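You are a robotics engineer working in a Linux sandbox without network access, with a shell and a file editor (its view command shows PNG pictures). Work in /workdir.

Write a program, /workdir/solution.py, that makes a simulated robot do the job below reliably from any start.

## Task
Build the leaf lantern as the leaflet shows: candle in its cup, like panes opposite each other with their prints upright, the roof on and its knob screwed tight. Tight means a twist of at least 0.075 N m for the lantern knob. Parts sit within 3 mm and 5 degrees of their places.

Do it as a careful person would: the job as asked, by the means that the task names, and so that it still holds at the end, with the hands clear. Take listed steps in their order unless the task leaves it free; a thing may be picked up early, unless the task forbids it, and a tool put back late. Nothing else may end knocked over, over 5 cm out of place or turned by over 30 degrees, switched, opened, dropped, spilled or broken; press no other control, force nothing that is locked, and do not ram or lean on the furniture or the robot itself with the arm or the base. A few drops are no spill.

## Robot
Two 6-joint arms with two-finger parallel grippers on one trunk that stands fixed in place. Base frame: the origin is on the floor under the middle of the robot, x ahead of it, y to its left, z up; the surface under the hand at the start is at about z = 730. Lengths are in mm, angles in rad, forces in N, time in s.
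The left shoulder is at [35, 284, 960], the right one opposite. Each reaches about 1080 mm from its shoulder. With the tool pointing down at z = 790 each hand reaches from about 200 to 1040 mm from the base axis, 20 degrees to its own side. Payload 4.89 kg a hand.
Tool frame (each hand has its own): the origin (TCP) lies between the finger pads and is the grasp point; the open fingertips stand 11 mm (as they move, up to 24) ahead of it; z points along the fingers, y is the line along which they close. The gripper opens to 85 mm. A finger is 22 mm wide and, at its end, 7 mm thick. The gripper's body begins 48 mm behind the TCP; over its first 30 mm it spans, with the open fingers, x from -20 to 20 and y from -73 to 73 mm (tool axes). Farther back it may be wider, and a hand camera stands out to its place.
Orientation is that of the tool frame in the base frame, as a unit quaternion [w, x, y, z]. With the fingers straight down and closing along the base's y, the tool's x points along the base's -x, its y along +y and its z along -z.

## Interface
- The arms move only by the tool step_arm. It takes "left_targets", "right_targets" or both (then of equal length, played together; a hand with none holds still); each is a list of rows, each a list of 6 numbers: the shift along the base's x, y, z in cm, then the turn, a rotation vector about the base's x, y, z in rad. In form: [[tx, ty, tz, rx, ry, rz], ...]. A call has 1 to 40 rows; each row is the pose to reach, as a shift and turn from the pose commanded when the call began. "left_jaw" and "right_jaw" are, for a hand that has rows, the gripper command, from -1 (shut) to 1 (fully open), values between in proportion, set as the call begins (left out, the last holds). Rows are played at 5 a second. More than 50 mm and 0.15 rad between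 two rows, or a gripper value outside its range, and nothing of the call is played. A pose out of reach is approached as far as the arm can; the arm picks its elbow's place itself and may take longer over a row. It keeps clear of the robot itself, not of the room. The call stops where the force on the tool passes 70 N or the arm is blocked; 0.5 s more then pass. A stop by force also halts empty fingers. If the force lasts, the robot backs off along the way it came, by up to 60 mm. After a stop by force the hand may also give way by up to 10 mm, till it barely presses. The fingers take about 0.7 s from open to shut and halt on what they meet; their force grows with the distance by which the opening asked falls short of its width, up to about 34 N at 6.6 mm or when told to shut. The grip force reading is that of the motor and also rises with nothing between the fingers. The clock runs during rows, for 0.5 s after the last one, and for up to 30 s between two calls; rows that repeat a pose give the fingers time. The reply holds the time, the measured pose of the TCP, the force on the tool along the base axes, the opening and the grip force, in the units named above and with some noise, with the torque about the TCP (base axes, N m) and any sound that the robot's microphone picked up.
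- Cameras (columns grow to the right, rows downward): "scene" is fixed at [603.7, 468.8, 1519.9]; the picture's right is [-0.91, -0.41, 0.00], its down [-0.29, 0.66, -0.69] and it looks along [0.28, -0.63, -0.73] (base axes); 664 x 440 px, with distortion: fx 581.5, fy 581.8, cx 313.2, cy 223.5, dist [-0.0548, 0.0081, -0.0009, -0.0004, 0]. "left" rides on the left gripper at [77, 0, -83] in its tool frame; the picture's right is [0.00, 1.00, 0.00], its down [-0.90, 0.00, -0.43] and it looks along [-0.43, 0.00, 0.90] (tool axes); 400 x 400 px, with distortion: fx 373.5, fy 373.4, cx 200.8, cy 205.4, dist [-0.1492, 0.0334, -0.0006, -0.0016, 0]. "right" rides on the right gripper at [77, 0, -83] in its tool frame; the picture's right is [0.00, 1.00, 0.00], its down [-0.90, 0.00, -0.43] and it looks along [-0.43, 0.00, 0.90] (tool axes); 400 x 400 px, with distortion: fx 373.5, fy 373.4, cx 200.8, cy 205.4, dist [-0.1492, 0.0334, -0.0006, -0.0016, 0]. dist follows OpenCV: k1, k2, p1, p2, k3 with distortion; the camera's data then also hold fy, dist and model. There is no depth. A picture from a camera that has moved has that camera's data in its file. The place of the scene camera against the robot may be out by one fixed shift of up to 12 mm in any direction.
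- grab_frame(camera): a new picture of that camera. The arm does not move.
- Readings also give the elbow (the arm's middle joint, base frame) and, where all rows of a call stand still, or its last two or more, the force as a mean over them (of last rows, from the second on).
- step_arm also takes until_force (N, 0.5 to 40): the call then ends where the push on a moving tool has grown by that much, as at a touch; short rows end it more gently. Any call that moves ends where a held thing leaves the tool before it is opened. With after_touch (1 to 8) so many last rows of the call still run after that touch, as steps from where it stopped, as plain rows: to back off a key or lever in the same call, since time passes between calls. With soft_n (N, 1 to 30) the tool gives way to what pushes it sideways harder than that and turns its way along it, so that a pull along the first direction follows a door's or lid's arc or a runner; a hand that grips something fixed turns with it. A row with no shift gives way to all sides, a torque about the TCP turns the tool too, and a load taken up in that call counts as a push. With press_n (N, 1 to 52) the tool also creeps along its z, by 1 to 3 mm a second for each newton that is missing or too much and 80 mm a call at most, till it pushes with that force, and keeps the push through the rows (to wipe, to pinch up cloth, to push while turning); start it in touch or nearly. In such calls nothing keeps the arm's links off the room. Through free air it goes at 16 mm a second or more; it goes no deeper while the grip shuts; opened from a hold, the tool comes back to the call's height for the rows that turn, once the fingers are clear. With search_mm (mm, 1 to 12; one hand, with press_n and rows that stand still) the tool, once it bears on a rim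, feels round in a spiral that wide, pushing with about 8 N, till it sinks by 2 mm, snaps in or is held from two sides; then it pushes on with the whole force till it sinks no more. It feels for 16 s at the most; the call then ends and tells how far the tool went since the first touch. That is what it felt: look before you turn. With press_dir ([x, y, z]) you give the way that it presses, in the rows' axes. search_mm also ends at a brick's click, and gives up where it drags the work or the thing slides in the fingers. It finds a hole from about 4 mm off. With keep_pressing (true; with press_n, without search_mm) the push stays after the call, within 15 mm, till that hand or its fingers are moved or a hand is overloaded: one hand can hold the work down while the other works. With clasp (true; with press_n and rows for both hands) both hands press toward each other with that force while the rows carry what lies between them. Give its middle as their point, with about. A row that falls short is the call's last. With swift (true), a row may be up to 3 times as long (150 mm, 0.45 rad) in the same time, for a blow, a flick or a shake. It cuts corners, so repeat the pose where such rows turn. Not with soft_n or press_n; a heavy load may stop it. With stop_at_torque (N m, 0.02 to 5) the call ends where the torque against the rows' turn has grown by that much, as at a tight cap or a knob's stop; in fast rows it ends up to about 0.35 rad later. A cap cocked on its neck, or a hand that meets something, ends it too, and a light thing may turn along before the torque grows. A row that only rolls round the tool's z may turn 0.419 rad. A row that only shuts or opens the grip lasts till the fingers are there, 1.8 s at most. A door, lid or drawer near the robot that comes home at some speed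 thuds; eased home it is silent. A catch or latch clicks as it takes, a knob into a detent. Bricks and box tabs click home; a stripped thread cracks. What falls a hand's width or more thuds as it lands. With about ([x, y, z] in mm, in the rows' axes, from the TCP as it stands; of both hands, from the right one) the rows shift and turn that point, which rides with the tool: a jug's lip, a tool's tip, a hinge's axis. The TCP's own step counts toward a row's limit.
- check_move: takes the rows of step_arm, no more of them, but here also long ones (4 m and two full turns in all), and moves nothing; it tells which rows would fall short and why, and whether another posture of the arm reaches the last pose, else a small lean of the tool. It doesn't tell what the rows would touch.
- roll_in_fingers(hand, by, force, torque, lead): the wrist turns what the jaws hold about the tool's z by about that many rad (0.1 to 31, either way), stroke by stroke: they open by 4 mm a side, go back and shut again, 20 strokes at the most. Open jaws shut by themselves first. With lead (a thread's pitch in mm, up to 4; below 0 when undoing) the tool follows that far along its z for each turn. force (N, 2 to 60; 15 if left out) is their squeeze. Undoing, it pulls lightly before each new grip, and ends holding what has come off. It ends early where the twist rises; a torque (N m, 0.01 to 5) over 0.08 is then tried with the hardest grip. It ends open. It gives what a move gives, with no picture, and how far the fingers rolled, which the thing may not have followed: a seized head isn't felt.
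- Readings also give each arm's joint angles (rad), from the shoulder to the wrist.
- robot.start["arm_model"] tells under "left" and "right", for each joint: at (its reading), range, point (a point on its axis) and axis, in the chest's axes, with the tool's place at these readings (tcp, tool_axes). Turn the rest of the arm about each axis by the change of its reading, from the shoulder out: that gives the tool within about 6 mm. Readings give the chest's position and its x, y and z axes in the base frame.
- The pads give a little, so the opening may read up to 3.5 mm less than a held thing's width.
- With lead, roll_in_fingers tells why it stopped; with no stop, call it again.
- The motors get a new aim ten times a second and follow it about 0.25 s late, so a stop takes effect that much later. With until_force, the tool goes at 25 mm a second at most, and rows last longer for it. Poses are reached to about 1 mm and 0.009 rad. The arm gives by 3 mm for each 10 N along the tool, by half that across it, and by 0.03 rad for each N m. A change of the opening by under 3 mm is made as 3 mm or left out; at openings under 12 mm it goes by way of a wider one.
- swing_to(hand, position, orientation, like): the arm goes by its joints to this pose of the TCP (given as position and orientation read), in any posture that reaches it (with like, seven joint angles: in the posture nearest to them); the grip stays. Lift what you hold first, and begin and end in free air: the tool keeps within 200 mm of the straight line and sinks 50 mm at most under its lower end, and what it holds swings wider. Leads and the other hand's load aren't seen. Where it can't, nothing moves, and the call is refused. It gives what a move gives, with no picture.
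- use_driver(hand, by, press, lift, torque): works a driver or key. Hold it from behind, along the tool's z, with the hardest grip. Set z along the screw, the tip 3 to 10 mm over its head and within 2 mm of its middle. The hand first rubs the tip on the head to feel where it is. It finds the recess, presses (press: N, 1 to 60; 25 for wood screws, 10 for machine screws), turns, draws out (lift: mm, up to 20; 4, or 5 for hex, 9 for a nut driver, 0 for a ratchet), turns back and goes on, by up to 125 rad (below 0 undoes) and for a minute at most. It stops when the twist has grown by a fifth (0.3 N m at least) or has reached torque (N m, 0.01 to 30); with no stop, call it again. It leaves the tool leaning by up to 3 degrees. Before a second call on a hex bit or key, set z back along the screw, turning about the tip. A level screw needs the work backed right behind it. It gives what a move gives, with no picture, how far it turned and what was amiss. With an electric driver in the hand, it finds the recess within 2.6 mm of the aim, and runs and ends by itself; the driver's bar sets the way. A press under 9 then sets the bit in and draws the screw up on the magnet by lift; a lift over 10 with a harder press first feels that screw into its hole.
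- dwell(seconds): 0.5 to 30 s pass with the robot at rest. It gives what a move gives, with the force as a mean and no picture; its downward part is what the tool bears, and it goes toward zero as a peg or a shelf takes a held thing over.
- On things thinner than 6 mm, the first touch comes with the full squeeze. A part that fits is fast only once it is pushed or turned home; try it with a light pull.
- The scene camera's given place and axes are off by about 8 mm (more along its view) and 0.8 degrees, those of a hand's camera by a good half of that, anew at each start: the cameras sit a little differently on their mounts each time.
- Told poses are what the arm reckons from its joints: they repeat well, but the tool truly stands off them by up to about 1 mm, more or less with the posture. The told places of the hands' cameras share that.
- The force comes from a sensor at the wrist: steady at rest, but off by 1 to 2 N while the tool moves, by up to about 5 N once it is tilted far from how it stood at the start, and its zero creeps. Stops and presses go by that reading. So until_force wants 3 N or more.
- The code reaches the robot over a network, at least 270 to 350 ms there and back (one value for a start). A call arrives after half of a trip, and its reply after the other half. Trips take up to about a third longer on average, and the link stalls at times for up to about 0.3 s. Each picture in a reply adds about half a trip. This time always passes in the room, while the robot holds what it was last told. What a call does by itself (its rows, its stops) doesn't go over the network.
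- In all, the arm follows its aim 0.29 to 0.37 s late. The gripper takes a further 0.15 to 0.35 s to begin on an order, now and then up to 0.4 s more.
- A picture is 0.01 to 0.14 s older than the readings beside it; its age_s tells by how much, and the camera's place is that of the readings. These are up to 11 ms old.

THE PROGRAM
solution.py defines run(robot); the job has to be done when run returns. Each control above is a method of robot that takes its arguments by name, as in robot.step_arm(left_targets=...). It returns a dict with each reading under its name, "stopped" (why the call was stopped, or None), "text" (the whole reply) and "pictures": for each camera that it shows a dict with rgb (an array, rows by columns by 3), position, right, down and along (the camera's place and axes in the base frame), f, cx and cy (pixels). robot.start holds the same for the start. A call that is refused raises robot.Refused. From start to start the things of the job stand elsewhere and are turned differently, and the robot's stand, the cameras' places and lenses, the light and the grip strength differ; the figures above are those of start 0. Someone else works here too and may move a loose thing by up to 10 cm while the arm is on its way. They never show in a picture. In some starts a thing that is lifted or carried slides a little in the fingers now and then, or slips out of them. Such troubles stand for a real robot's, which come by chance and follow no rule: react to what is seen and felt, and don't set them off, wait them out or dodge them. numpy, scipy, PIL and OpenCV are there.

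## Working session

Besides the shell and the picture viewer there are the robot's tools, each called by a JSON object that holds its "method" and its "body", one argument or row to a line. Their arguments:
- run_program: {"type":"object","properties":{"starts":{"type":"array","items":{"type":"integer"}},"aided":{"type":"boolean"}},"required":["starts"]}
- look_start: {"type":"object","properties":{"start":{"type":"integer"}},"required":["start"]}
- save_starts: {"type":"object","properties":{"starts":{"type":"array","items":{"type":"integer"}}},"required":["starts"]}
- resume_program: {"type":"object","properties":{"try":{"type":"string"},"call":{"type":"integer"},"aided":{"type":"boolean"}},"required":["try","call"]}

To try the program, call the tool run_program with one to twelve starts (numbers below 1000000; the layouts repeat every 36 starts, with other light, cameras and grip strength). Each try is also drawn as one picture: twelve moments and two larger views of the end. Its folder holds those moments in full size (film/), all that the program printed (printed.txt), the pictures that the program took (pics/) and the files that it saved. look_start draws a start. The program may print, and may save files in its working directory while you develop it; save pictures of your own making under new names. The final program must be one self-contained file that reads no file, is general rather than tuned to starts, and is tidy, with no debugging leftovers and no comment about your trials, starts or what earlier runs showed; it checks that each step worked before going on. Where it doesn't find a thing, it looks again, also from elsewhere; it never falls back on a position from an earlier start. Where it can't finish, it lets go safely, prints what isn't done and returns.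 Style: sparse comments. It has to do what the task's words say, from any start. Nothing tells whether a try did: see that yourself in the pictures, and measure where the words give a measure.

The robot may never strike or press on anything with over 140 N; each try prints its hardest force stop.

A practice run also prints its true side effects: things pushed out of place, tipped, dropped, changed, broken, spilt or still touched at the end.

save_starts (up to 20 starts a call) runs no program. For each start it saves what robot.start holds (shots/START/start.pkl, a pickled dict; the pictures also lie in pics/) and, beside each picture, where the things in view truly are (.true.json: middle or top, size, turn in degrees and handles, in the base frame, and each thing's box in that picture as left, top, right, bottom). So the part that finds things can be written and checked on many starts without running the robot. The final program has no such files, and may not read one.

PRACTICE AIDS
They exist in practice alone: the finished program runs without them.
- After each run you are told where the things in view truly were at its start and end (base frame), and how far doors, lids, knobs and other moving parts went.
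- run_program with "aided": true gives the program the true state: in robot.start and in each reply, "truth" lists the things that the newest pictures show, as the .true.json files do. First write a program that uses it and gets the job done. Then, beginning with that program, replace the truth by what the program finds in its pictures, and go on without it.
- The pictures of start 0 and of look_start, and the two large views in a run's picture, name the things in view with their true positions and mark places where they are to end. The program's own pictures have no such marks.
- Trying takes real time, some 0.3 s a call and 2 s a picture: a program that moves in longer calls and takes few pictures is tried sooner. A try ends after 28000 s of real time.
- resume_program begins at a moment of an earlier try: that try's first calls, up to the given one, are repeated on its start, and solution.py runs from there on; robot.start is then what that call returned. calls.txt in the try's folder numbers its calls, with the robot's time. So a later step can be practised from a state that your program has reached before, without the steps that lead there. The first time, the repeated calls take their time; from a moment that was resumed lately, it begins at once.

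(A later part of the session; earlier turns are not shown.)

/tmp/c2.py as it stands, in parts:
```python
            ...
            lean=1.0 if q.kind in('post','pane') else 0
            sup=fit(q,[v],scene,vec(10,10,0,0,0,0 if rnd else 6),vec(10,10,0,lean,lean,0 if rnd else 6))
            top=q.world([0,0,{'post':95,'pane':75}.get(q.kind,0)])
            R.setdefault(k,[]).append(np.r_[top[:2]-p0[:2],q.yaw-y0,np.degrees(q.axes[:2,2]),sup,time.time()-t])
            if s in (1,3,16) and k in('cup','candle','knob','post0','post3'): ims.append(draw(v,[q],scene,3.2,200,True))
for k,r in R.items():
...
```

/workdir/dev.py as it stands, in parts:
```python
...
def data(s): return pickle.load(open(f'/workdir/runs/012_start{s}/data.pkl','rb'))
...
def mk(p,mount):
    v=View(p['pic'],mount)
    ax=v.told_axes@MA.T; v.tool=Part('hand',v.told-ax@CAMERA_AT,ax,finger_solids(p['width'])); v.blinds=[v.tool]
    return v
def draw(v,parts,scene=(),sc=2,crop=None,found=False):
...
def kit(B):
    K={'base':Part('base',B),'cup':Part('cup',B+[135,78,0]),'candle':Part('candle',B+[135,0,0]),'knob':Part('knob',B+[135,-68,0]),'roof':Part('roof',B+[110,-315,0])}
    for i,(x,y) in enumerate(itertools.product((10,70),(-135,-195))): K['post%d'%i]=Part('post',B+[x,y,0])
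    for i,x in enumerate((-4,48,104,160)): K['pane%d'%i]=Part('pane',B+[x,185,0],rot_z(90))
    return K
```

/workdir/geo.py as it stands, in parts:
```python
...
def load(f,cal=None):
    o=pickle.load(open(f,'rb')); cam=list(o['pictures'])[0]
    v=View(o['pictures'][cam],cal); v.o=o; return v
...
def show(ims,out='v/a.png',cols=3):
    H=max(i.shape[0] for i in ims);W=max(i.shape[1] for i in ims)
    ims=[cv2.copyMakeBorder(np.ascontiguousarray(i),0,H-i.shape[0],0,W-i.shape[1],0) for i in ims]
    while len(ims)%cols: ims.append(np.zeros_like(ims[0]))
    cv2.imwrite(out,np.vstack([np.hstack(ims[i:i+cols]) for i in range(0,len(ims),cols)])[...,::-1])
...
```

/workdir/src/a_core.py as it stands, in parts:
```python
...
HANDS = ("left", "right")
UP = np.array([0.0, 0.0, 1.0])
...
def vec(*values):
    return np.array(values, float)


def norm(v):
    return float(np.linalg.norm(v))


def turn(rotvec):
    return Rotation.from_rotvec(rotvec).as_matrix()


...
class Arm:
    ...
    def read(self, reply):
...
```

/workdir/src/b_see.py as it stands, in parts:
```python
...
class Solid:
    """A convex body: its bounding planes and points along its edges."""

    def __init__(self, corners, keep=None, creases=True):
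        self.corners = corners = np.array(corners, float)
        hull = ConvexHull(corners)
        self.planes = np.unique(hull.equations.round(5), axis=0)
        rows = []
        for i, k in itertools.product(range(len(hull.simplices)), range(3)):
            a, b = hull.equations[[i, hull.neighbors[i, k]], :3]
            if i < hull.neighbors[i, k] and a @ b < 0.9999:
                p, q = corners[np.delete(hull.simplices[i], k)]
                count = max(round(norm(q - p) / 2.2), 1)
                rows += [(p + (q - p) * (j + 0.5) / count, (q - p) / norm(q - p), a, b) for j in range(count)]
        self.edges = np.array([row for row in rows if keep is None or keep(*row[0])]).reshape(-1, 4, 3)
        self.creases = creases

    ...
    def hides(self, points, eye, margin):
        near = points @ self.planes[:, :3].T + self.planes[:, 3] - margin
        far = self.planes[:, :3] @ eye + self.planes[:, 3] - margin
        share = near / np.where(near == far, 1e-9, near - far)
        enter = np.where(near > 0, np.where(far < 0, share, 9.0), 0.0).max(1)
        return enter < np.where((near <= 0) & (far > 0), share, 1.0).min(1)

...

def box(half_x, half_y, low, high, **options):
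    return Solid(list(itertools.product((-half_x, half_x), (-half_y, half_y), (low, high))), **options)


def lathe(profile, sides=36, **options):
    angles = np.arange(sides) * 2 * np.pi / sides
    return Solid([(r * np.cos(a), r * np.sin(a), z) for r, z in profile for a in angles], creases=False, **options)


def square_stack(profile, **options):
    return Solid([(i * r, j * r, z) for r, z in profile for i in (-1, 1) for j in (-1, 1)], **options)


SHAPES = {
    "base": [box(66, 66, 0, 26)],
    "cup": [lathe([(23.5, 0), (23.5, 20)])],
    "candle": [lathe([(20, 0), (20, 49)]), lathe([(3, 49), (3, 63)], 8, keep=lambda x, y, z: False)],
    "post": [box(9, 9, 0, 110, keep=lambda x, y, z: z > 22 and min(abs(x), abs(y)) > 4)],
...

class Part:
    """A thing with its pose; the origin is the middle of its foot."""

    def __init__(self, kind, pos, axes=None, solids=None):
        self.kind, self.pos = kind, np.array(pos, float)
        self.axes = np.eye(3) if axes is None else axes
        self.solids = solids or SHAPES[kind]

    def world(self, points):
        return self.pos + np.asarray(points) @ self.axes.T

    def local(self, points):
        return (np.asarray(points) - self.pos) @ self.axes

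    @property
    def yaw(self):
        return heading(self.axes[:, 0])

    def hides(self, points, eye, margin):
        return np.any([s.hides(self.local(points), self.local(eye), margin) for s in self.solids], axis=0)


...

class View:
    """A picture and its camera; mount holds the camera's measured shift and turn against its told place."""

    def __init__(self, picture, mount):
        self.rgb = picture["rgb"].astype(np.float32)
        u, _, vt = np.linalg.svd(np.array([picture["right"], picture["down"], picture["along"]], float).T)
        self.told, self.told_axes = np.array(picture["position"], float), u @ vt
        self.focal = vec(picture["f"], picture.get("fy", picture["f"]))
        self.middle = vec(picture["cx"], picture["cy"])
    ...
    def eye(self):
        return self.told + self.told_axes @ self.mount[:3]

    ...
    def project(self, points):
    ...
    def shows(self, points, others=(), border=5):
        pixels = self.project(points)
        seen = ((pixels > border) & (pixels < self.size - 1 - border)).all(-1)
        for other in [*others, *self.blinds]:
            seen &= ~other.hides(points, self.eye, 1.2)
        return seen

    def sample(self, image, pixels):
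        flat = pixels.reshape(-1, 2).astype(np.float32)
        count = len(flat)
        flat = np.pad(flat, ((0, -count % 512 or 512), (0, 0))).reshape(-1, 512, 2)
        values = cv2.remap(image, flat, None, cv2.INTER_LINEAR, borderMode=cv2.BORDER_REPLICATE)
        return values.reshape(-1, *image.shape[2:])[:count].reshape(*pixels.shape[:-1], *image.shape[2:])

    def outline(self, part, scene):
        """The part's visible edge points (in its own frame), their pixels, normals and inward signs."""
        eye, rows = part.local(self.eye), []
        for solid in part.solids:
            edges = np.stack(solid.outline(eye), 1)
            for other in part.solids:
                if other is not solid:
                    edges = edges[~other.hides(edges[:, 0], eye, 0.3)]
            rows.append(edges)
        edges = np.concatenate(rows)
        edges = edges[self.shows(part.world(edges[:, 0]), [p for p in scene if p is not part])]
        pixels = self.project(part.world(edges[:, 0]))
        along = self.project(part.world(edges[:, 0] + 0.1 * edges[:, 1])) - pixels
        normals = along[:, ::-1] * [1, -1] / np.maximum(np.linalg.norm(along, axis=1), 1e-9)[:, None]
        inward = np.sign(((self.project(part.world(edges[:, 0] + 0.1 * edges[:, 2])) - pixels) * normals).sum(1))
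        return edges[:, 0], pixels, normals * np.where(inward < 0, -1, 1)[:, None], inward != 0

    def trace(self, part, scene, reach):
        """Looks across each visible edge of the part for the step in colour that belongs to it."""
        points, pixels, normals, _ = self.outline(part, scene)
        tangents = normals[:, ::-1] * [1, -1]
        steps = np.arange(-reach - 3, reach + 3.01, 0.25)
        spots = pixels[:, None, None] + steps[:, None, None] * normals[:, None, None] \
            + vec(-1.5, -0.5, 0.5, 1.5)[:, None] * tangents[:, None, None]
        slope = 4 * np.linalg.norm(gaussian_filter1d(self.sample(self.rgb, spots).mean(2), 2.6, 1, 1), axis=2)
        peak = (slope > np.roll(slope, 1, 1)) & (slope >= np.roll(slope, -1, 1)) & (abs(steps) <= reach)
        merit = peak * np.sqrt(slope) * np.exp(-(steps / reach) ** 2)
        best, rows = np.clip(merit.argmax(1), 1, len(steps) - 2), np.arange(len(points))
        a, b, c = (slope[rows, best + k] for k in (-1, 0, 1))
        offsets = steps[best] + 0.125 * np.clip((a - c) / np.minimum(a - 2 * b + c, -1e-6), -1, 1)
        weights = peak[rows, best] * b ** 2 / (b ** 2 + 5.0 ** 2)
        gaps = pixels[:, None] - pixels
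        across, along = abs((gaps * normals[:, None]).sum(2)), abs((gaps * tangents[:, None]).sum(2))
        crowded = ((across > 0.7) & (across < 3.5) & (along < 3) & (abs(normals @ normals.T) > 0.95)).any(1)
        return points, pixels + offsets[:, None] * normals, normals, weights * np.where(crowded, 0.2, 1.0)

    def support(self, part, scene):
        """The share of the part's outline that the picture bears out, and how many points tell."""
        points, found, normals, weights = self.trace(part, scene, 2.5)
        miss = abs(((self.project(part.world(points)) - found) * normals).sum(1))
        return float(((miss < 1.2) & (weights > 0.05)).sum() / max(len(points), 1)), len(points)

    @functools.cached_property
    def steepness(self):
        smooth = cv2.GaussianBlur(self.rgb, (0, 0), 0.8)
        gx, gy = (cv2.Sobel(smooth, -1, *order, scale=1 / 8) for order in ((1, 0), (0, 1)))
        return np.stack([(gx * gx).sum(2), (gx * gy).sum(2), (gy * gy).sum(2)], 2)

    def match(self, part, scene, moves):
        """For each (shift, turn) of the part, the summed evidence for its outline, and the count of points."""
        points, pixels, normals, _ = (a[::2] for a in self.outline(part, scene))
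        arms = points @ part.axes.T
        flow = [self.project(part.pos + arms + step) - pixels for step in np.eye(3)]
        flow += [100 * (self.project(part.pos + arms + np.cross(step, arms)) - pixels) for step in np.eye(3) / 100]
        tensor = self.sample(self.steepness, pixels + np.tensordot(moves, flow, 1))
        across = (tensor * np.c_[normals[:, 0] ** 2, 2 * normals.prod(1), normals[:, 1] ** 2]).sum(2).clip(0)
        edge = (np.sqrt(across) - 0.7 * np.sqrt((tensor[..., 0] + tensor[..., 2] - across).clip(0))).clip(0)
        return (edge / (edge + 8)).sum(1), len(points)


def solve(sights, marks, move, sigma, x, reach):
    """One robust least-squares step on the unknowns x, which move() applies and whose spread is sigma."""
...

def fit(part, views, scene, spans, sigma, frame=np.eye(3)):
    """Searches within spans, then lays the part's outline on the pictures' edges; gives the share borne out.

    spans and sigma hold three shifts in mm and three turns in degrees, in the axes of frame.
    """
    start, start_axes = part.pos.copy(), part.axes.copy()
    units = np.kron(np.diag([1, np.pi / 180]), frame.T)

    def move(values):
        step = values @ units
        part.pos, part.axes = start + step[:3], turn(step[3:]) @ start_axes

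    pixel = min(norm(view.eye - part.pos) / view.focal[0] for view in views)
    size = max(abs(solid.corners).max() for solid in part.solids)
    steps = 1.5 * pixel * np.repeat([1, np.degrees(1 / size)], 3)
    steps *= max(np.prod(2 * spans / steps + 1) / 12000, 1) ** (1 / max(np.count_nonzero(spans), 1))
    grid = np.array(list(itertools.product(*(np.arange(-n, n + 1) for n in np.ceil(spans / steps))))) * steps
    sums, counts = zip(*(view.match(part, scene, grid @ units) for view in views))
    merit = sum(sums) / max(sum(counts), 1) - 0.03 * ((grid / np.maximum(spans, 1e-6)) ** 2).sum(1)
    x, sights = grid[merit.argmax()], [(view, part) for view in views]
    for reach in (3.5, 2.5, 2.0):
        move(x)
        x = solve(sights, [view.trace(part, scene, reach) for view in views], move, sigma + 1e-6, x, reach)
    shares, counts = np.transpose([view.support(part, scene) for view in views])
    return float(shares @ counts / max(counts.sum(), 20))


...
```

View /workdir/v/a.png

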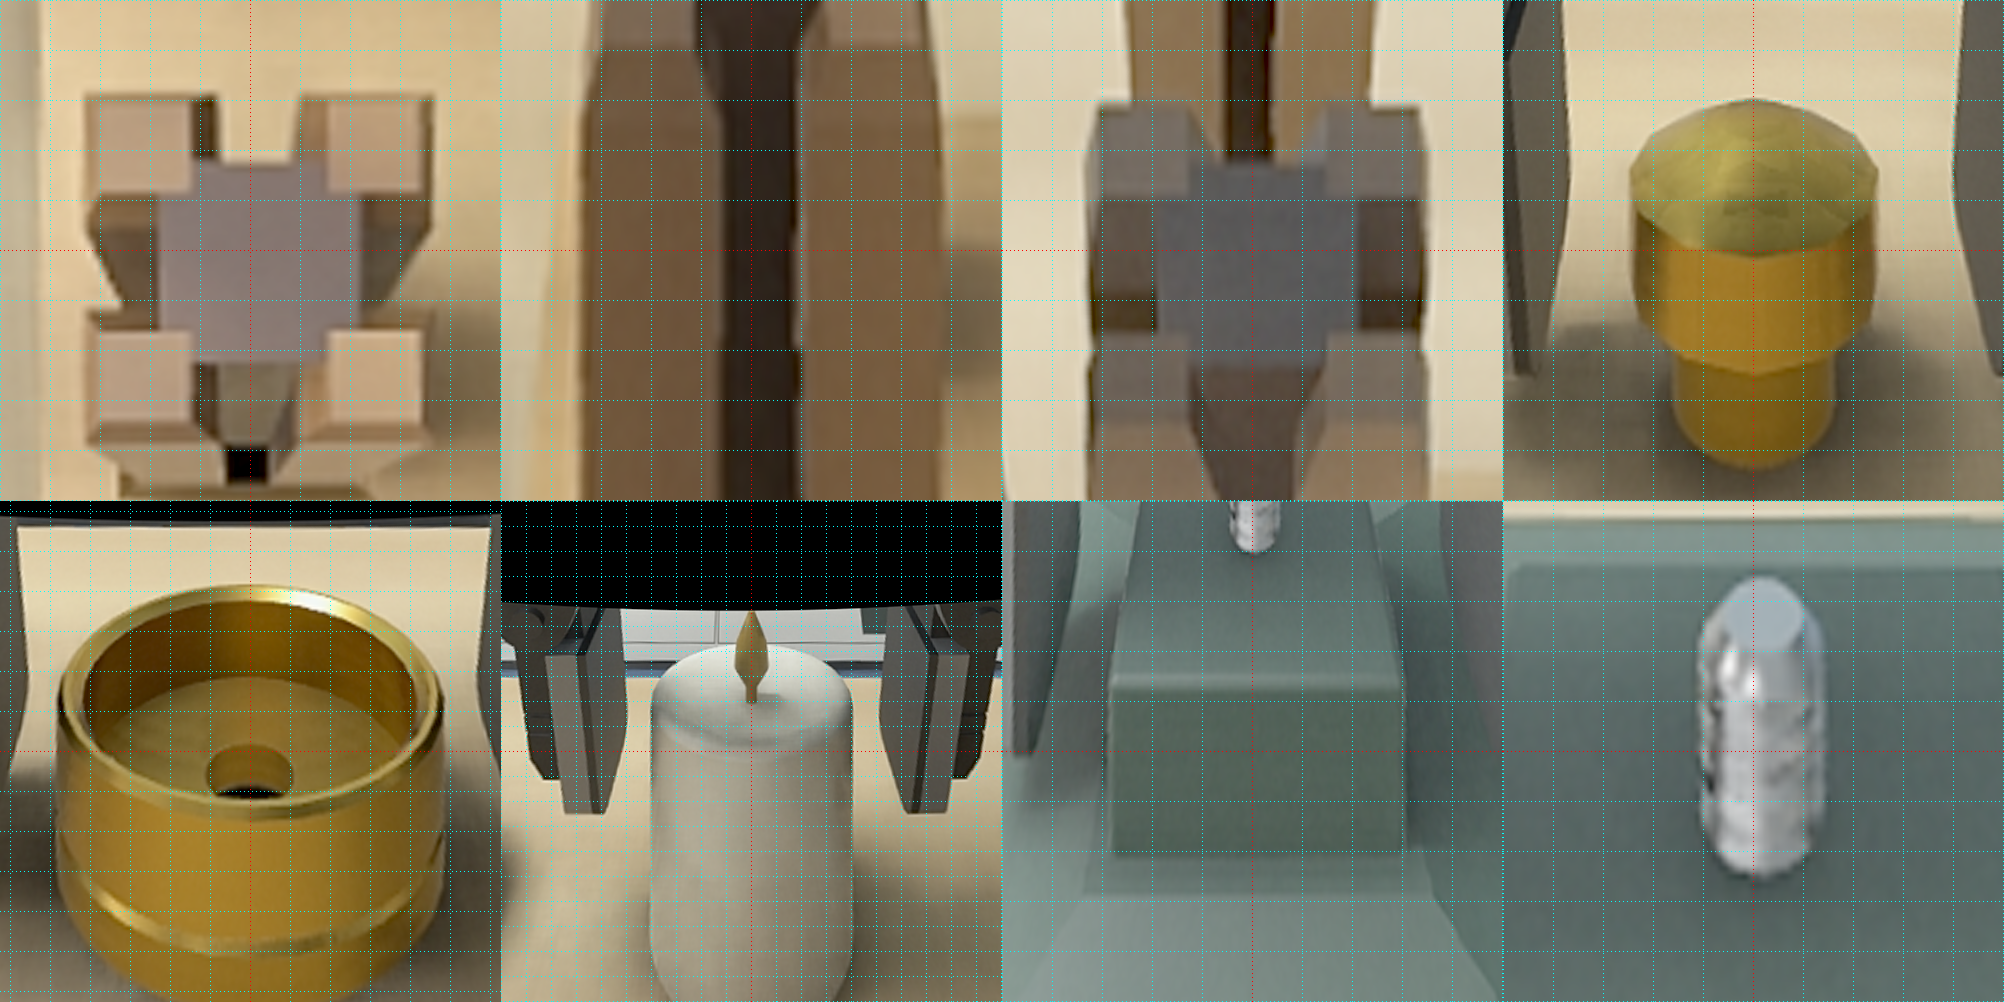

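```bash
cd /workdir && python3 - <<'E'
s=open('src/b_see.py').read()
i=s.index('SHAPES = {'); j=s.index('class Part:')
s=s[:i]+'''def post_solids():
    rib = [(1.9, 9, 0), (1.9, 9, 106), (3.4, 8, 110)]
    outer = lambda x, y, z: z > 109.9 or (min(abs(x), abs(y)) > 8.9 and (z > 20 or z < 0.1)) or z < 0.1
    ribs = [Solid([(i * a, j * b, z) for *ends, z in rib for a in ends for b in ends], outer, 1.2)
            for i in (-1, 1) for j in (-1, 1)]
    return ribs + [box(5, 5, 0, 110, keep=lambda x, y, z: z > 109.9, spacing=1.2)]


SHAPES = {
    "base": [box(66, 66, 0, 26)],
    "cup": [lathe([(22, 0), (23.5, 5), (23.5, 19), (22.5, 20)])],
    "candle": [lathe([(19, 0), (20, 2), (20, 45), (18, 47)]), lathe([(3, 47), (3, 63)], 8, keep=nothing)],
    "post": post_solids(),
    "pane": [box(42.5, 1.5, 0, 88)],
    "roof": [square_stack([(66, 0), (66, 10), (18, 35)]), box(15, 15, 35, 52, keep=lambda x, y, z: z > 40),
             lathe([(3.1, 52), (3.1, 61), (2, 62)], 16, spacing=1.0)],
    "knob": [lathe([(12.3, 12), (12.3, 22), (6, 27)], 24, spacing=1.5), lathe([(8, 0), (8, 12)], 24, spacing=1.5)],
}
GOLD = np.array([[0.5], [0.5], [-1.5]], np.float32)
TINTS = {"cup": GOLD, "knob": GOLD}


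'''+s[j:]
s=s.replace("def __init__(self, corners, keep=None, creases=True):","def __init__(self, corners, keep=None, spacing=2.2, creases=True):").replace("round(norm(q - p) / 2.2)","round(norm(q - p) / spacing)")
s=s.replace("def box(half_x","def nothing(x, y, z):\n    return False\n\n\ndef box(half_x").replace("keep=lambda x, y, z: False","keep=nothing")
s=s.replace("""        slope = 4 * np.linalg.norm(gaussian_filter1d(self.sample(self.rgb, spots).mean(2), 2.6, 1, 1), axis=2)
""","""        slope = rise(part.kind, 4 * gaussian_filter1d(self.sample(self.rgb, spots).mean(2), 2.6, 1, 1))
""")
i=s.index("    @functools.cached_property"); j=s.index("    def match(")
s=s[:i]+'''    @functools.cached_property
    def gradients(self):
        smooth = cv2.GaussianBlur(self.rgb, (0, 0), 0.8)
        return [cv2.Sobel(smooth, -1, *order, scale=1 / 8) for order in ((1, 0), (0, 1))]

'''+s[j:]
i=s.index("        tensor = self.sample"); j=s.index("        return (edge / (edge + 8))")
s=s[:i]+'''        gx, gy = (self.sample(image, pixels + np.tensordot(moves, flow, 1)) for image in self.gradients)
        nx, ny = normals.T[:, :, None].astype(np.float32)
        sideways = gx * ny - gy * nx
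        edge = rise(part.kind, gx * nx + gy * ny) - 0.7 * (rise(part.kind, sideways) + rise(part.kind, -sideways)) / 2
        edge = edge.clip(0)
'''+s[j:]
s=s.replace('''class View:''','''def rise(kind, change):
    """How strongly a change of colour speaks for a step onto a part of this kind."""
    if kind in TINTS:
        return (change @ TINTS[kind])[..., 0].clip(0)
    return np.sqrt((change * change).sum(-1))


class View:''')
s=s.replace("edges = edges[~other.hides(edges[:, 0], eye, 0.3)]","edges = edges[~other.hides(edges[:, 0], eye, -0.1)]")
open('src/b_see.py','w').write(s)
E
cat > /tmp/c3.py <<'E'
exec(open('/workdir/dev.py').read())
cal=pickle.load(open('/tmp/cal.pkl','rb')); cal13=pickle.load(open('/tmp/cal13.pkl','rb'))
V=[]
for s in S:
    d=data(s)
    for n,p in d['pics'].items():
        if n.startswith('survey'): continue
        m,off=cal[s,p['hand']]; V.append((n,mk(p,m),kit(d['B']+off),1))
D=pickle.load(open('/workdir/runs/013_start3/data.pkl','rb'))
for n in ('knob_above','knob_pre','cup_pre','candle_pre'):
    p=D['pics'][n]; m,off=cal13['right']; V.append((n,mk(p,m),kit(D['B']+off),25))
def run(kind,profs,extra=[]):
    profs=[np.array(p,float) for p in profs]; p0=np.concatenate(profs).ravel()
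    for it in range(6):
        sol=[lathe(p,36,spacing=1.5) for p in profs]+extra
        A=[];b=[];W=[]
        for n,v,K,wt in V:
            if wt>1 and not n.startswith(kind): continue
            q=K[kind]; q.solids=sol
            pts,f,nr,w=v.trace(q,list(K.values()),2.5)
            if len(pts)<10: continue
            px=v.project(q.world(pts)); r=np.hypot(*pts[:,:2].T); rad=np.c_[pts[:,:2]/r[:,None],0*r]
            jr=((v.project(q.world(pts+.1*rad))-px)*nr).sum(1)*10; jz=((v.project(q.world(pts+.1*UP))-px)*nr).sum(1)*10
            rings=np.concatenate(profs); dd=np.hypot(r[:,None]-rings[:,0],pts[:,2:]-rings[:,1])
            bw=np.exp(-(dd-dd.min(1,keepdims=True))/.3); bw/=bw.sum(1,keepdims=True)
            J=np.zeros((len(pts),2*len(rings))); J[:,::2]=bw*jr[:,None]; J[:,1::2]=bw*jz[:,None]*(dd.min(1)<.5)[:,None]
            A.append(J); b.append(((f-px)*nr).sum(1)); W.append(w*wt)
        A,b,W=map(np.concatenate,(A,b,W)); x=np.zeros(A.shape[1]); pr=np.full(len(x),20.); cur=np.concatenate(profs).ravel(); pr[1::2][cur[1::2]==0]=1e9
        for k in range(4):
            w=W/(1+((b-A@x)/.7)**2); x=np.linalg.solve(A.T*w@A+np.diag(pr),A.T@(w*b)-pr*(cur-p0))
        k=0
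        for p in profs: p+=x[k:k+p.size].reshape(-1,2); k+=p.size
    print(kind,[p.round(2).tolist() for p in profs],'inl',(W*(abs(b)<.8)).sum()/W.sum())
run('cup',[[(22, 0), (23.5, 5), (23.5, 18.5), (22.5, 20)]])
run('candle',[[(19, 0), (20, 3), (20, 44), (18, 47)]],SHAPES['candle'][1:])
run('knob',[[(12.3, 12), (12.3, 22), (6, 27)],[(8, 0), (8, 11)]])
E
python3 /tmp/c3.py
```

```text
cup [[[23.1, 0.39], [22.27, 5.0], [23.63, 18.6], [22.17, 20.54]]] inl 0.8831340257937242
candle [[[18.72, 0.77], [19.88, 2.27], [19.84, 44.96], [19.11, 47.82]]] inl 0.8309430290608145
knob [[[11.89, 12.17], [12.29, 22.58], [6.83, 26.34]], [[7.58, 0.36], [7.98, 11.0]]] inl 0.8460596412719715
```

```bash
cd /workdir && sed -i '/^run(/d' /tmp/c3.py && cat >> /tmp/c3.py <<'E'
run('cup',[[(22.3, 0), (22.3, 5)],[(23.5,6.5),(23.5, 18.5), (22.5, 20)]])
E
python3 /tmp/c3.py; python3 - <<'E'
s=open('/workdir/src/b_see.py').read()
s=s.replace("[lathe([(22, 0), (23.5, 5), (23.5, 19), (22.5, 20)])]","[lathe([(23.4, 5.5), (23.5, 18.8), (22.3, 20.3)]), lathe([(22.7, 0), (22.7, 5.5)])]")
s=s.replace("[lathe([(19, 0), (20, 2), (20, 45), (18, 47)]), lathe([(3, 47), (3, 63)], 8, keep=nothing)]","[lathe([(18.4, 0), (19.9, 2.3), (19.9, 45), (19.1, 47.8)]), lathe([(3, 47), (3, 63)], 8, keep=nothing)]")
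s=s.replace("[lathe([(12.3, 12), (12.3, 22), (6, 27)], 24, spacing=1.5), lathe([(8, 0), (8, 12)], 24, spacing=1.5)]","[lathe([(12.1, 12), (12.3, 22.5), (6.8, 26.4)], spacing=1.5), lathe([(7.8, 0), (7.9, 12)], 24, spacing=1.5)]")
open('/workdir/src/b_see.py','w').write(s)
E
python3 /tmp/c2.py
```

```text
cup [[[23.11, 0.4], [22.99, 5.17]], [[22.93, 7.61], [23.69, 18.46], [22.16, 20.54]]] inl 0.8493728997404809
cup mean [-0.2   0.1   0.    0.    0.    0.8   0.02] sd [0.19 0.23 0.   0.   0.   0.03 0.  ] minsup 0.73
candle mean [-0.11  0.2   0.   -0.    0.    0.91  0.02] sd [0.2  0.18 0.   0.   0.   0.03 0.  ] minsup 0.87
knob mean [-0.01  0.2  -0.   -0.   -0.    0.97  0.02] sd [0.2  0.27 0.   0.   0.   0.02 0.  ] minsup 0.93
roof mean [ 0.08  0.21  0.04 -0.   -0.    0.9   0.2 ] sd [0.28 0.13 0.11 0.   0.   0.06 0.02] minsup 0.79
post0 mean [-0.47  0.05  0.22  0.16  0.33  0.93  0.2 ] sd [0.2  0.26 0.15 0.07 0.09 0.02 0.02] minsup 0.9
post1 mean [-1.94 -0.92 -1.19 -0.09  0.03  0.85  0.2 ] sd [4.61 2.67 4.23 0.5  0.4  0.08 0.02] minsup 0.72
post2 mean [-0.28  0.04  1.25  0.55  0.26  0.85  0.17] sd [0.27 0.24 1.23 0.33 0.12 0.05 0.01] minsup 0.77
post3 mean [ 0.07 -0.32 -2.99 -0.65  0.47  0.87  0.18] sd [0.58 0.32 2.5  0.81 0.4  0.05 0.01] minsup 0.76
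pane0 mean [ 1.38 -1.27  0.11  0.75  0.86  0.86  0.15] sd [1.12 1.21 0.16 0.64 0.64 0.07 0.02] minsup 0.74
pane1 mean [-1.23  0.32  0.14 -1.07 -0.    0.84  0.14] sd [0.14 0.37 0.14 0.4  0.4  0.05 0.01] minsup 0.77
pane3 mean [ 0.09 -0.01  0.03  0.04 -0.01  0.97  0.14] sd [0.14 0.46 0.18 0.09 0.15 0.07 0.01] minsup 0.8
pane2 mean [-1.63 -1.15  0.61 -0.01  1.49  0.95  0.15] sd [0.16 0.25 0.16 0.11 0.32 0.01 0.01] minsup 0.93
```

```bash
cd /workdir && python3 - <<'E'
s=open('/workdir/src/b_see.py').read()
s=s.replace("keep=None, spacing=2.2, creases=True):","keep=None, spacing=2.2, counts=(1, 40), creases=True):")
s=s.replace("count = max(round(norm(q - p) / spacing), 1)","count = int(np.clip(round(norm(q - p) / spacing), *counts))")
i=s.index("def post_solids"); j=s.index("SHAPES = {")
s=s[:i]+'''def post_solids():
    rib = [(1.9, 9, 0), (1.9, 9, 106), (3.4, 8, 110)]
    outer = lambda x, y, z: z > 109.9 or (max(abs(x), abs(y)) > 8.9 and not 0.1 < z < 20 and z < 105.9)
    ribs = [Solid([(i * a, j * b, z) for *ends, z in rib for a in ends for b in ends], outer, 1.2, (3, 12))
            for i in (-1, 1) for j in (-1, 1)]
    return ribs + [box(5, 5, 0, 110, keep=lambda x, y, z: z > 109.9, spacing=1.2)]


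'''+s[j:]
s=s.replace('[box(42.5, 1.5, 0, 88)]','[box(42.5, 1.5, 0, 88, counts=(4, 24))]')
s=s.replace("[lathe([(23.4, 5.5), (23.5, 18.8), (22.3, 20.3)]), lathe([(22.7, 0), (22.7, 5.5)])]","[lathe([(22.8, 0), (23.6, 18.5), (22.2, 20.5)])]")
s=s.replace("def fit(part, views, scene, spans, sigma, frame=np.eye(3)):","def fit(part, views, scene, spans, sigma, frame=np.eye(3), pivot=None):")
s=s.replace("""    start, start_axes = part.pos.copy(), part.axes.copy()
    units""","""    start, start_axes = part.pos.copy(), part.axes.copy()
    pivot = start if pivot is None else pivot
    units""")
s=s.replace("part.pos, part.axes = start + step[:3], turn(step[3:]) @ start_axes","part.pos, part.axes = pivot + step[:3] + turn(step[3:]) @ (start - pivot), turn(step[3:]) @ start_axes")
s=s.replace("view.match(part, scene, grid @ units)","view.match(part, scene, grid @ units, pivot)")
s=s.replace("def match(self, part, scene, moves):","def match(self, part, scene, moves, pivot):")
s=s.replace("""        arms = points @ part.axes.T
        flow = [self.project(part.pos + arms + step) - pixels for step in np.eye(3)]
        flow += [100 * (self.project(part.pos + arms + np.cross(step, arms)) - pixels) for step in np.eye(3) / 100]
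""","""        points = part.world(points)
        flow = [self.project(points + step) - pixels for step in np.eye(3)]
        flow += [100 * (self.project(points + np.cross(step, points - pivot)) - pixels) for step in np.eye(3) / 100]
""")
open('/workdir/src/b_see.py','w').write(s)
s=open('/tmp/c2.py').read()
s=s.replace("k in('cup','candle','knob','post0','post3')","k in('post1','post3','pane0','pane1','pane3')").replace("3.2,200","(3.2 if 'post' in k else 1.7),200")
s=s.replace("lean,lean,0 if rnd else 6))","lean,lean,0 if rnd else 6),pivot=q.world([0,0,lean*95]))")
open('/tmp/c2.py','w').write(s)
E
python3 /tmp/c2.py
```

```text
cup mean [-0.23  0.12 -0.    0.   -0.    0.98  0.02] sd [0.2  0.23 0.   0.   0.   0.01 0.  ] minsup 0.96
candle mean [-0.11  0.2   0.   -0.    0.    0.91  0.03] sd [0.2  0.18 0.   0.   0.   0.03 0.  ] minsup 0.87
knob mean [-0.01  0.2  -0.   -0.   -0.    0.97  0.02] sd [0.2  0.27 0.   0.   0.   0.02 0.  ] minsup 0.93
roof mean [ 0.05  0.21  0.04 -0.   -0.    0.9   0.17] sd [0.27 0.13 0.11 0.   0.   0.05 0.01] minsup 0.79
post0 mean [-0.52 -0.03  0.2   0.3   0.4   0.94  0.13] sd [0.21 0.27 0.19 0.13 0.1  0.02 0.01] minsup 0.91
post1 mean [-0.48  0.19  0.04  0.34 -0.36  0.93  0.13] sd [0.18 0.25 0.19 0.14 0.09 0.02 0.02] minsup 0.91
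post2 mean [-0.18  0.09  0.26  0.26  0.18  0.88  0.11] sd [0.25 0.2  0.24 0.63 0.28 0.04 0.01] minsup 0.81
post3 mean [-0.14  0.08 -0.08  0.25 -0.17  0.87  0.12] sd [0.27 0.2  0.28 0.31 0.16 0.05 0.02] minsup 0.77
pane0 mean [ 1.47 -2.29  0.12  0.27  0.69  0.87  0.11] sd [1.18 1.58 0.23 0.69 0.56 0.06 0.01] minsup 0.72
pane1 mean [-1.24  0.36  0.14 -1.08  0.01  0.84  0.1 ] sd [0.13 0.26 0.18 0.38 0.32 0.04 0.01] minsup 0.76
pane3 mean [0.1  0.06 0.04 0.02 0.06 0.98 0.11] sd [0.14 0.38 0.2  0.14 0.23 0.05 0.01] minsup 0.8
pane2 mean [-1.61 -1.14  0.6  -0.01  1.46  0.92  0.11] sd [0.16 0.25 0.16 0.11 0.31 0.02 0.01] minsup 0.9
```

View /workdir/v/a.png

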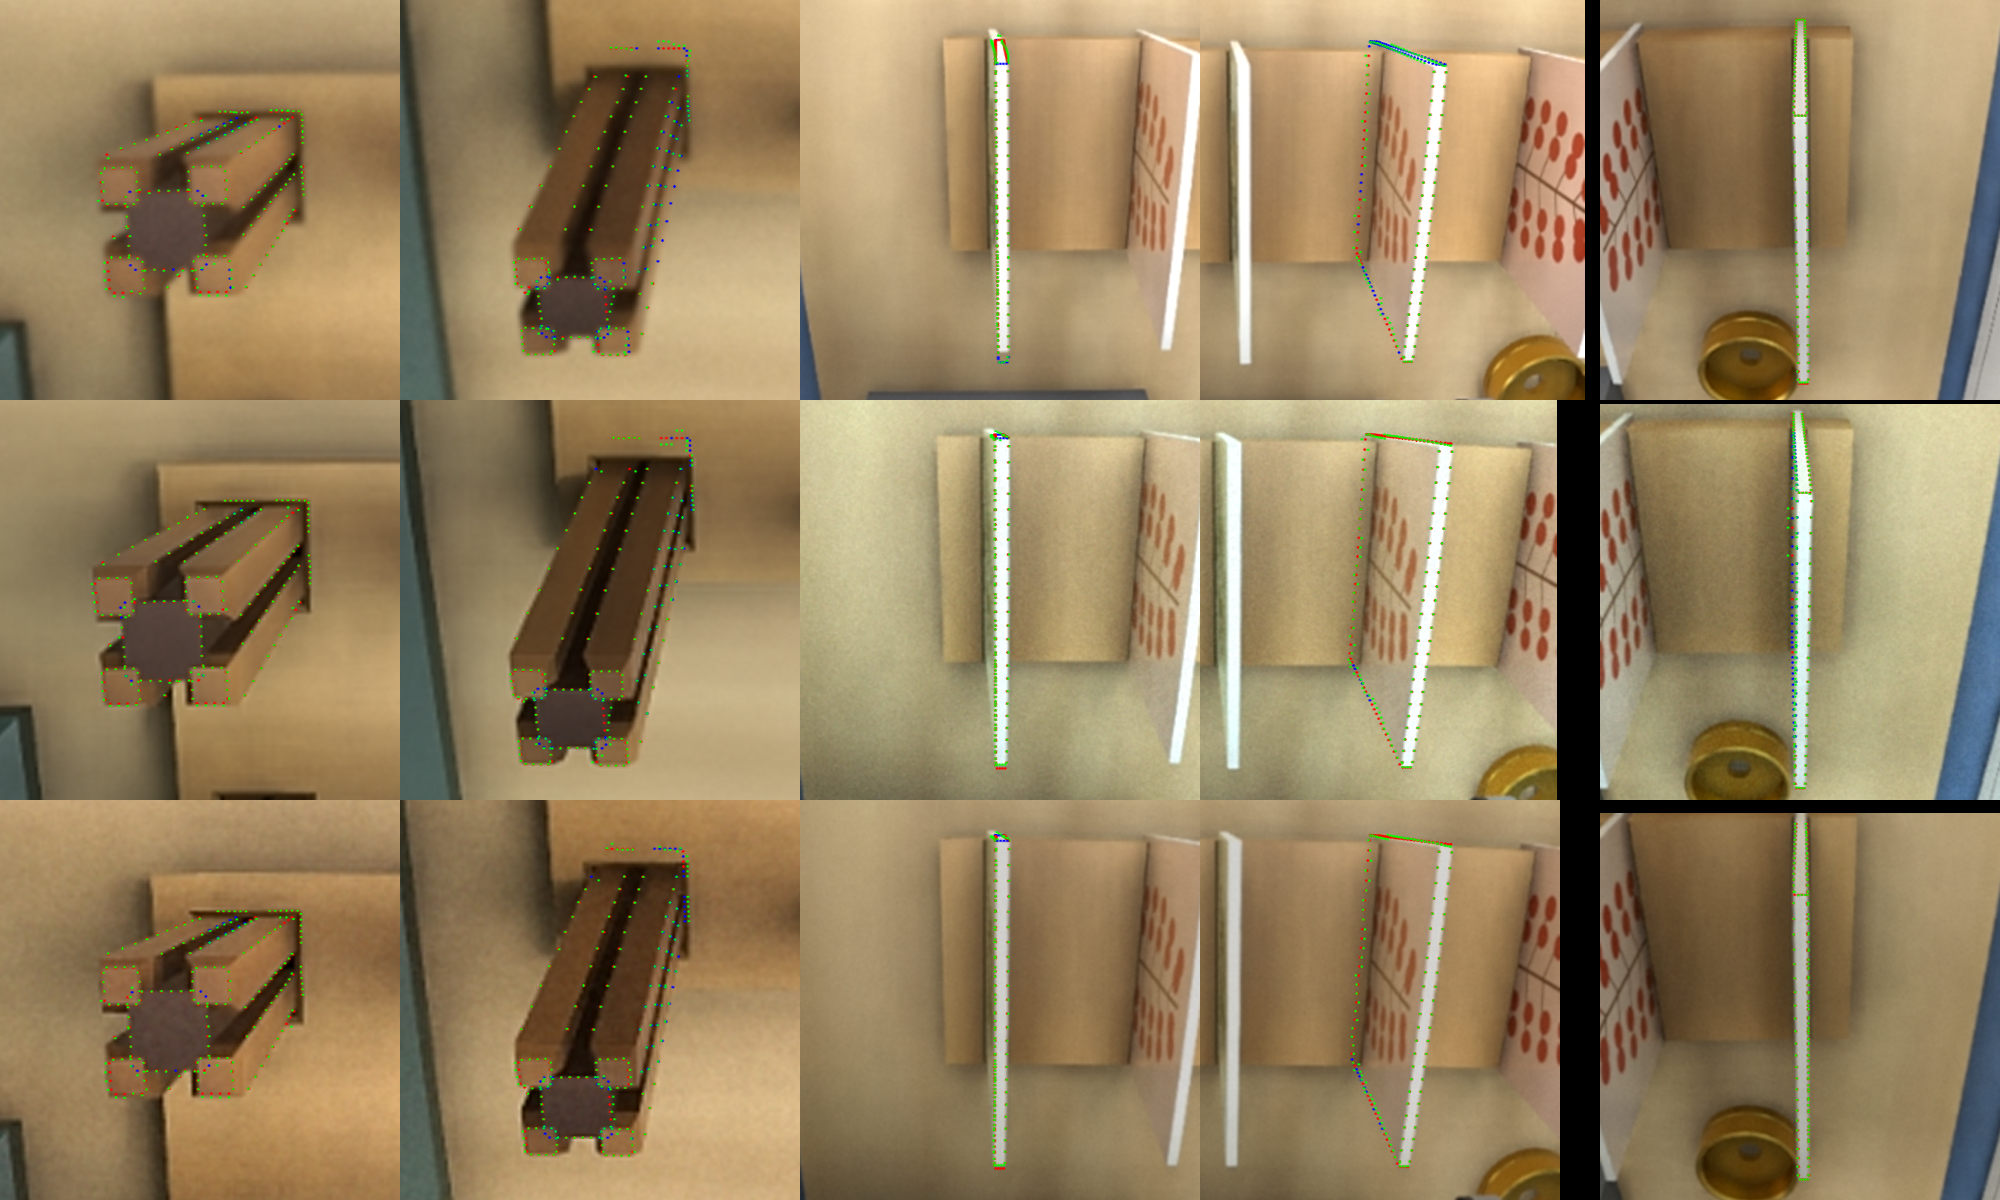

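```bash
cd /workdir && python3 - <<'E'
s=open('/workdir/src/b_see.py').read()
s=s.replace('''    "roof": [square''','''    "post rack": [box(30, 30, 0, 18, keep=nothing)],
    "pane rack": [box(38, 26, 0, 18, keep=nothing)],
    "roof": [square''')
open('/workdir/src/b_see.py','w').write(s)
s=open('/workdir/dev.py').read()
s=s.replace("    return K\n","    for k in list(K):\n        if K[k].kind in ('post','pane'): K['r'+k]=Part(K[k].kind+' rack',K[k].pos,K[k].axes)\n    return K\n")
open('/workdir/dev.py','w').write(s)
E
cat > /tmp/c4.py <<'E'
exec(open('/workdir/dev.py').read())
cal=pickle.load(open('/tmp/cal.pkl','rb'))
R={};E=[];ims=[]
for s in S:
    d=data(s); m,off=cal[s,'left']; K=kit(d['B']+off); scene=list(K.values())
    vs=[mk(d['pics'][n],m) for n in ('panes','pane0','pane3','left_cal1')]
    for k in ('pane0','pane1','pane2','pane3'):
        q=K[k]; p0=q.pos.copy()
        sup=fit(q,vs,scene,vec(4,4,0,0,0,2),vec(5,5,2,2,2,3),pivot=q.world([0,0,88]))
        R.setdefault(k,[]).append(np.r_[q.world([0,0,88])-p0,q.yaw-90,np.degrees(q.axes[:2,2]),sup])
        v=vs[0]; pts,f,nr,w=v.trace(q,scene,2.5); px=v.project(q.world(pts))
        side=(abs(pts[:,0])>42.4)&(pts[:,2]<87)&(pts[:,2]>30)&(w>.3)
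        j=((v.project(q.world(pts+[.1,0,0]*np.sign(pts[:,:1])))-px)*nr).sum(1)*10
        E+=list((((f-px)*nr).sum(1)/j)[side])
        if s==3: ims.append(draw(v,[q],scene,2.2,200,True))
for k,r in R.items():
    r=np.array(r); print(k,'mean',r.mean(0),'sd',r.std(0))
print(np.median(E),len(E))
show(ims,'v/a.png',4)
E
python3 /tmp/c4.py
```

```text
pane0 mean [ 2.08  0.13 87.03  0.17  0.47  1.19  0.81] sd [0.09 0.19 0.45 0.18 0.83 0.67 0.07]
pane1 mean [-1.33  0.43 87.59 -0.   -2.32  0.21  0.91] sd [0.09 0.17 0.24 0.19 0.28 0.31 0.03]
pane2 mean [-1.62 -0.13 87.92 -0.09 -1.94  0.03  0.9 ] sd [0.07 0.27 0.26 0.13 0.16 0.15 0.06]
pane3 mean [ 0.11  0.16 88.08  0.02  0.07  0.07  0.93] sd [0.14 0.16 0.17 0.17 0.09 0.13 0.05]
-0.43156162372733753 1268/tmp/c4.py:14: RuntimeWarning: divide by zero encountered in divide
  E+=list((((f-px)*nr).sum(1)/j)[side])
```

View /workdir/v/a.png

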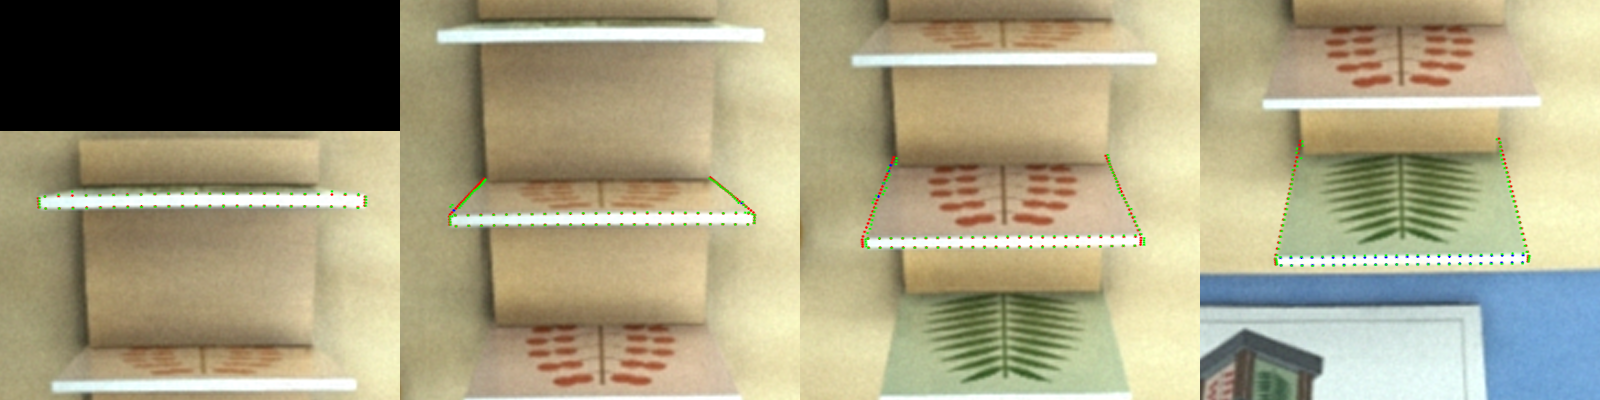

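```bash
cd /workdir && sed -i 's/box(42.5, 1.5, 0, 88/box(42.2, 1.5, 0, 87.7/' src/b_see.py && cat > /tmp/c5.py <<'E'
exec(open('/workdir/dev.py').read())
cal=pickle.load(open('/tmp/cal.pkl','rb'))
def tones(rgb):
    r,g,b=np.log(cv2.GaussianBlur(rgb,(0,0),0.8)+8).transpose(2,0,1)
    t=np.stack([r-g,b-g,g],2)
    warm=(t[...,1]<-.1)&(t[...,1]>-.6)&(t[...,0]>-.06)&(t[...,2]>np.log(120))
    return t-np.median(t[warm],0),np.median(t[warm],0),warm.mean()
rng=np.random.default_rng(0); R={}
u=lambda n,a,b: rng.uniform(a,b,n)
P={'base':np.c_[u(200,-36,36),u(200,-60,60),u(200,26,26)],'roof':np.c_[u(200,-58,58),u(200,-58,58),u(200,10,10)],
'cup':np.c_[u(200,-14,14),u(200,-14,14),u(200,2,18)],'knob':np.c_[u(200,-6,6),u(200,-6,6),u(200,12,22)],
'candle':np.c_[u(200,-12,12),u(200,-12,12),u(200,47,47)],'post':np.c_[u(200,-5,5),u(200,-5,5),u(200,25,105)],
'pane':np.c_[u(200,-38,38),u(200,0,0),u(200,87,87)]}
for s in S:
    d=data(s)
    for h in HANDS:
        m,off=cal[s,h]; v=mk(d['pics']['survey_'+h],m); K=kit(d['B']+off); t,w,fr=tones(v.rgb)
        R.setdefault('wood',[]).append(np.r_[w][None])
        for k,dx in (('pane0',2),('pane1',-1.3),('pane2',-1.6)): K[k].pos[0]+=dx
        for k,q in K.items():
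            if q.kind not in P: continue
            pts=q.world(P[q.kind]); ok=v.shows(pts,[x for x in K.values() if x is not q and 'rack' not in x.kind])
            if ok.sum()>30: R.setdefault(q.kind,[]).append(v.sample(t,v.project(pts[ok])))
            if q.kind=='pane':
                pts=q.world(np.c_[u(200,-30,30),u(200,0,0),u(200,30,80)]); ok=v.shows(pts,[x for x in K.values() if x is not q])
                if ok.sum()>30: R.setdefault('fern' if k in('pane0','pane3') else 'berry',[]).append(v.sample(t,v.project(pts[ok])))
        for k,c in (('table',[-130,0,-11]),('rack',[40,-165,18]),('leaflet',[275,0,30])):
            pts=K['base'].pos+c+np.c_[u(200,-8,8),u(200,-100,100)*(1 if k!='rack' else .1),u(200,0,0)]; ok=v.shows(pts,[x for x in K.values() if 'rack' not in x.kind])
            if ok.sum()>30: R.setdefault(k,[]).append(v.sample(t,v.project(pts[ok])))
for k,r in R.items():
    a=np.concatenate(r); med=np.array([np.median(x,0) for x in r])
    print(k.ljust(7),'p10/50/90',*np.percentile(a,[10,50,90],axis=0).T,'| medians',med.min(0),med.max(0))
E
python3 /tmp/c5.py
```

```text
wood    p10/50/90 [0.09 0.12 0.14] [-0.28 -0.26 -0.23] [5.08 5.17 5.34] | medians [ 0.03 -0.3   4.97] [ 0.16 -0.23  5.42]
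base    p10/50/90 [-0.17 -0.17 -0.16] [0.29 0.3  0.31] [-0.32 -0.23 -0.11] | medians [-0.17  0.29 -0.33] [-0.16  0.32 -0.08]
cup     p10/50/90 [0.05 0.1  0.14] [-0.69 -0.62 -0.47] [-0.62 -0.47 -0.19] | medians [ 0.04 -0.67 -0.63] [ 0.14 -0.53  0.1 ]
candle  p10/50/90 [-0.12 -0.1  -0.03] [0.04 0.18 0.24] [0.08 0.25 0.39] | medians [-0.12  0.17  0.15] [-0.03  0.24  0.41]
pane    p10/50/90 [-0.11 -0.09 -0.04] [0.16 0.19 0.21] [0.12 0.18 0.23] | medians [-0.13  0.13  0.07] [-0.02  0.22  0.27]
fern    p10/50/90 [-0.18 -0.12 -0.1 ] [-0.2  -0.09  0.03] [-0.5  -0.28 -0.05] | medians [-0.17 -0.16 -0.43] [-0.09 -0.04 -0.18]
berry   p10/50/90 [0.08 0.16 0.29] [-0.04  0.02  0.08] [-0.59 -0.36 -0.14] | medians [ 0.12 -0.03 -0.46] [ 0.21  0.06 -0.3 ]
table   p10/50/90 [-0.38 -0.36 -0.31] [0.45 0.48 0.5 ] [-0.52 -0.41 -0.21] | medians [-0.37  0.44 -0.52] [-0.31  0.5  -0.16]
knob    p10/50/90 [-0.09  0.04  0.13] [-0.71 -0.45  0.02] [-0.57 -0.12  0.31] | medians [ 0.   -0.61 -0.29] [ 0.08 -0.31  0.09]
roof    p10/50/90 [-0.42 -0.35 -0.32] [0.15 0.18 0.2 ] [-0.9  -0.66 -0.46] | medians [-0.38  0.16 -0.71] [-0.34  0.18 -0.62]
post    p10/50/90 [0.08 0.2  0.26] [-0.28 -0.17  0.08] [-1.39 -0.86 -0.53] | medians [ 0.15 -0.27 -1.19] [ 0.24 -0.06 -0.51]
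rack    p10/50/90 [0.05 0.06 0.08] [-0.1  -0.07 -0.06] [-0.1  -0.01  0.04] | medians [ 0.04 -0.1  -0.03] [ 0.07 -0.06  0.05]
leaflet p10/50/90 [-0.19 -0.11 -0.04] [0.15 0.21 0.22] [-0.92  0.09  0.14] | medians [-0.24  0.17 -0.95] [-0.1   0.22  0.23]
```

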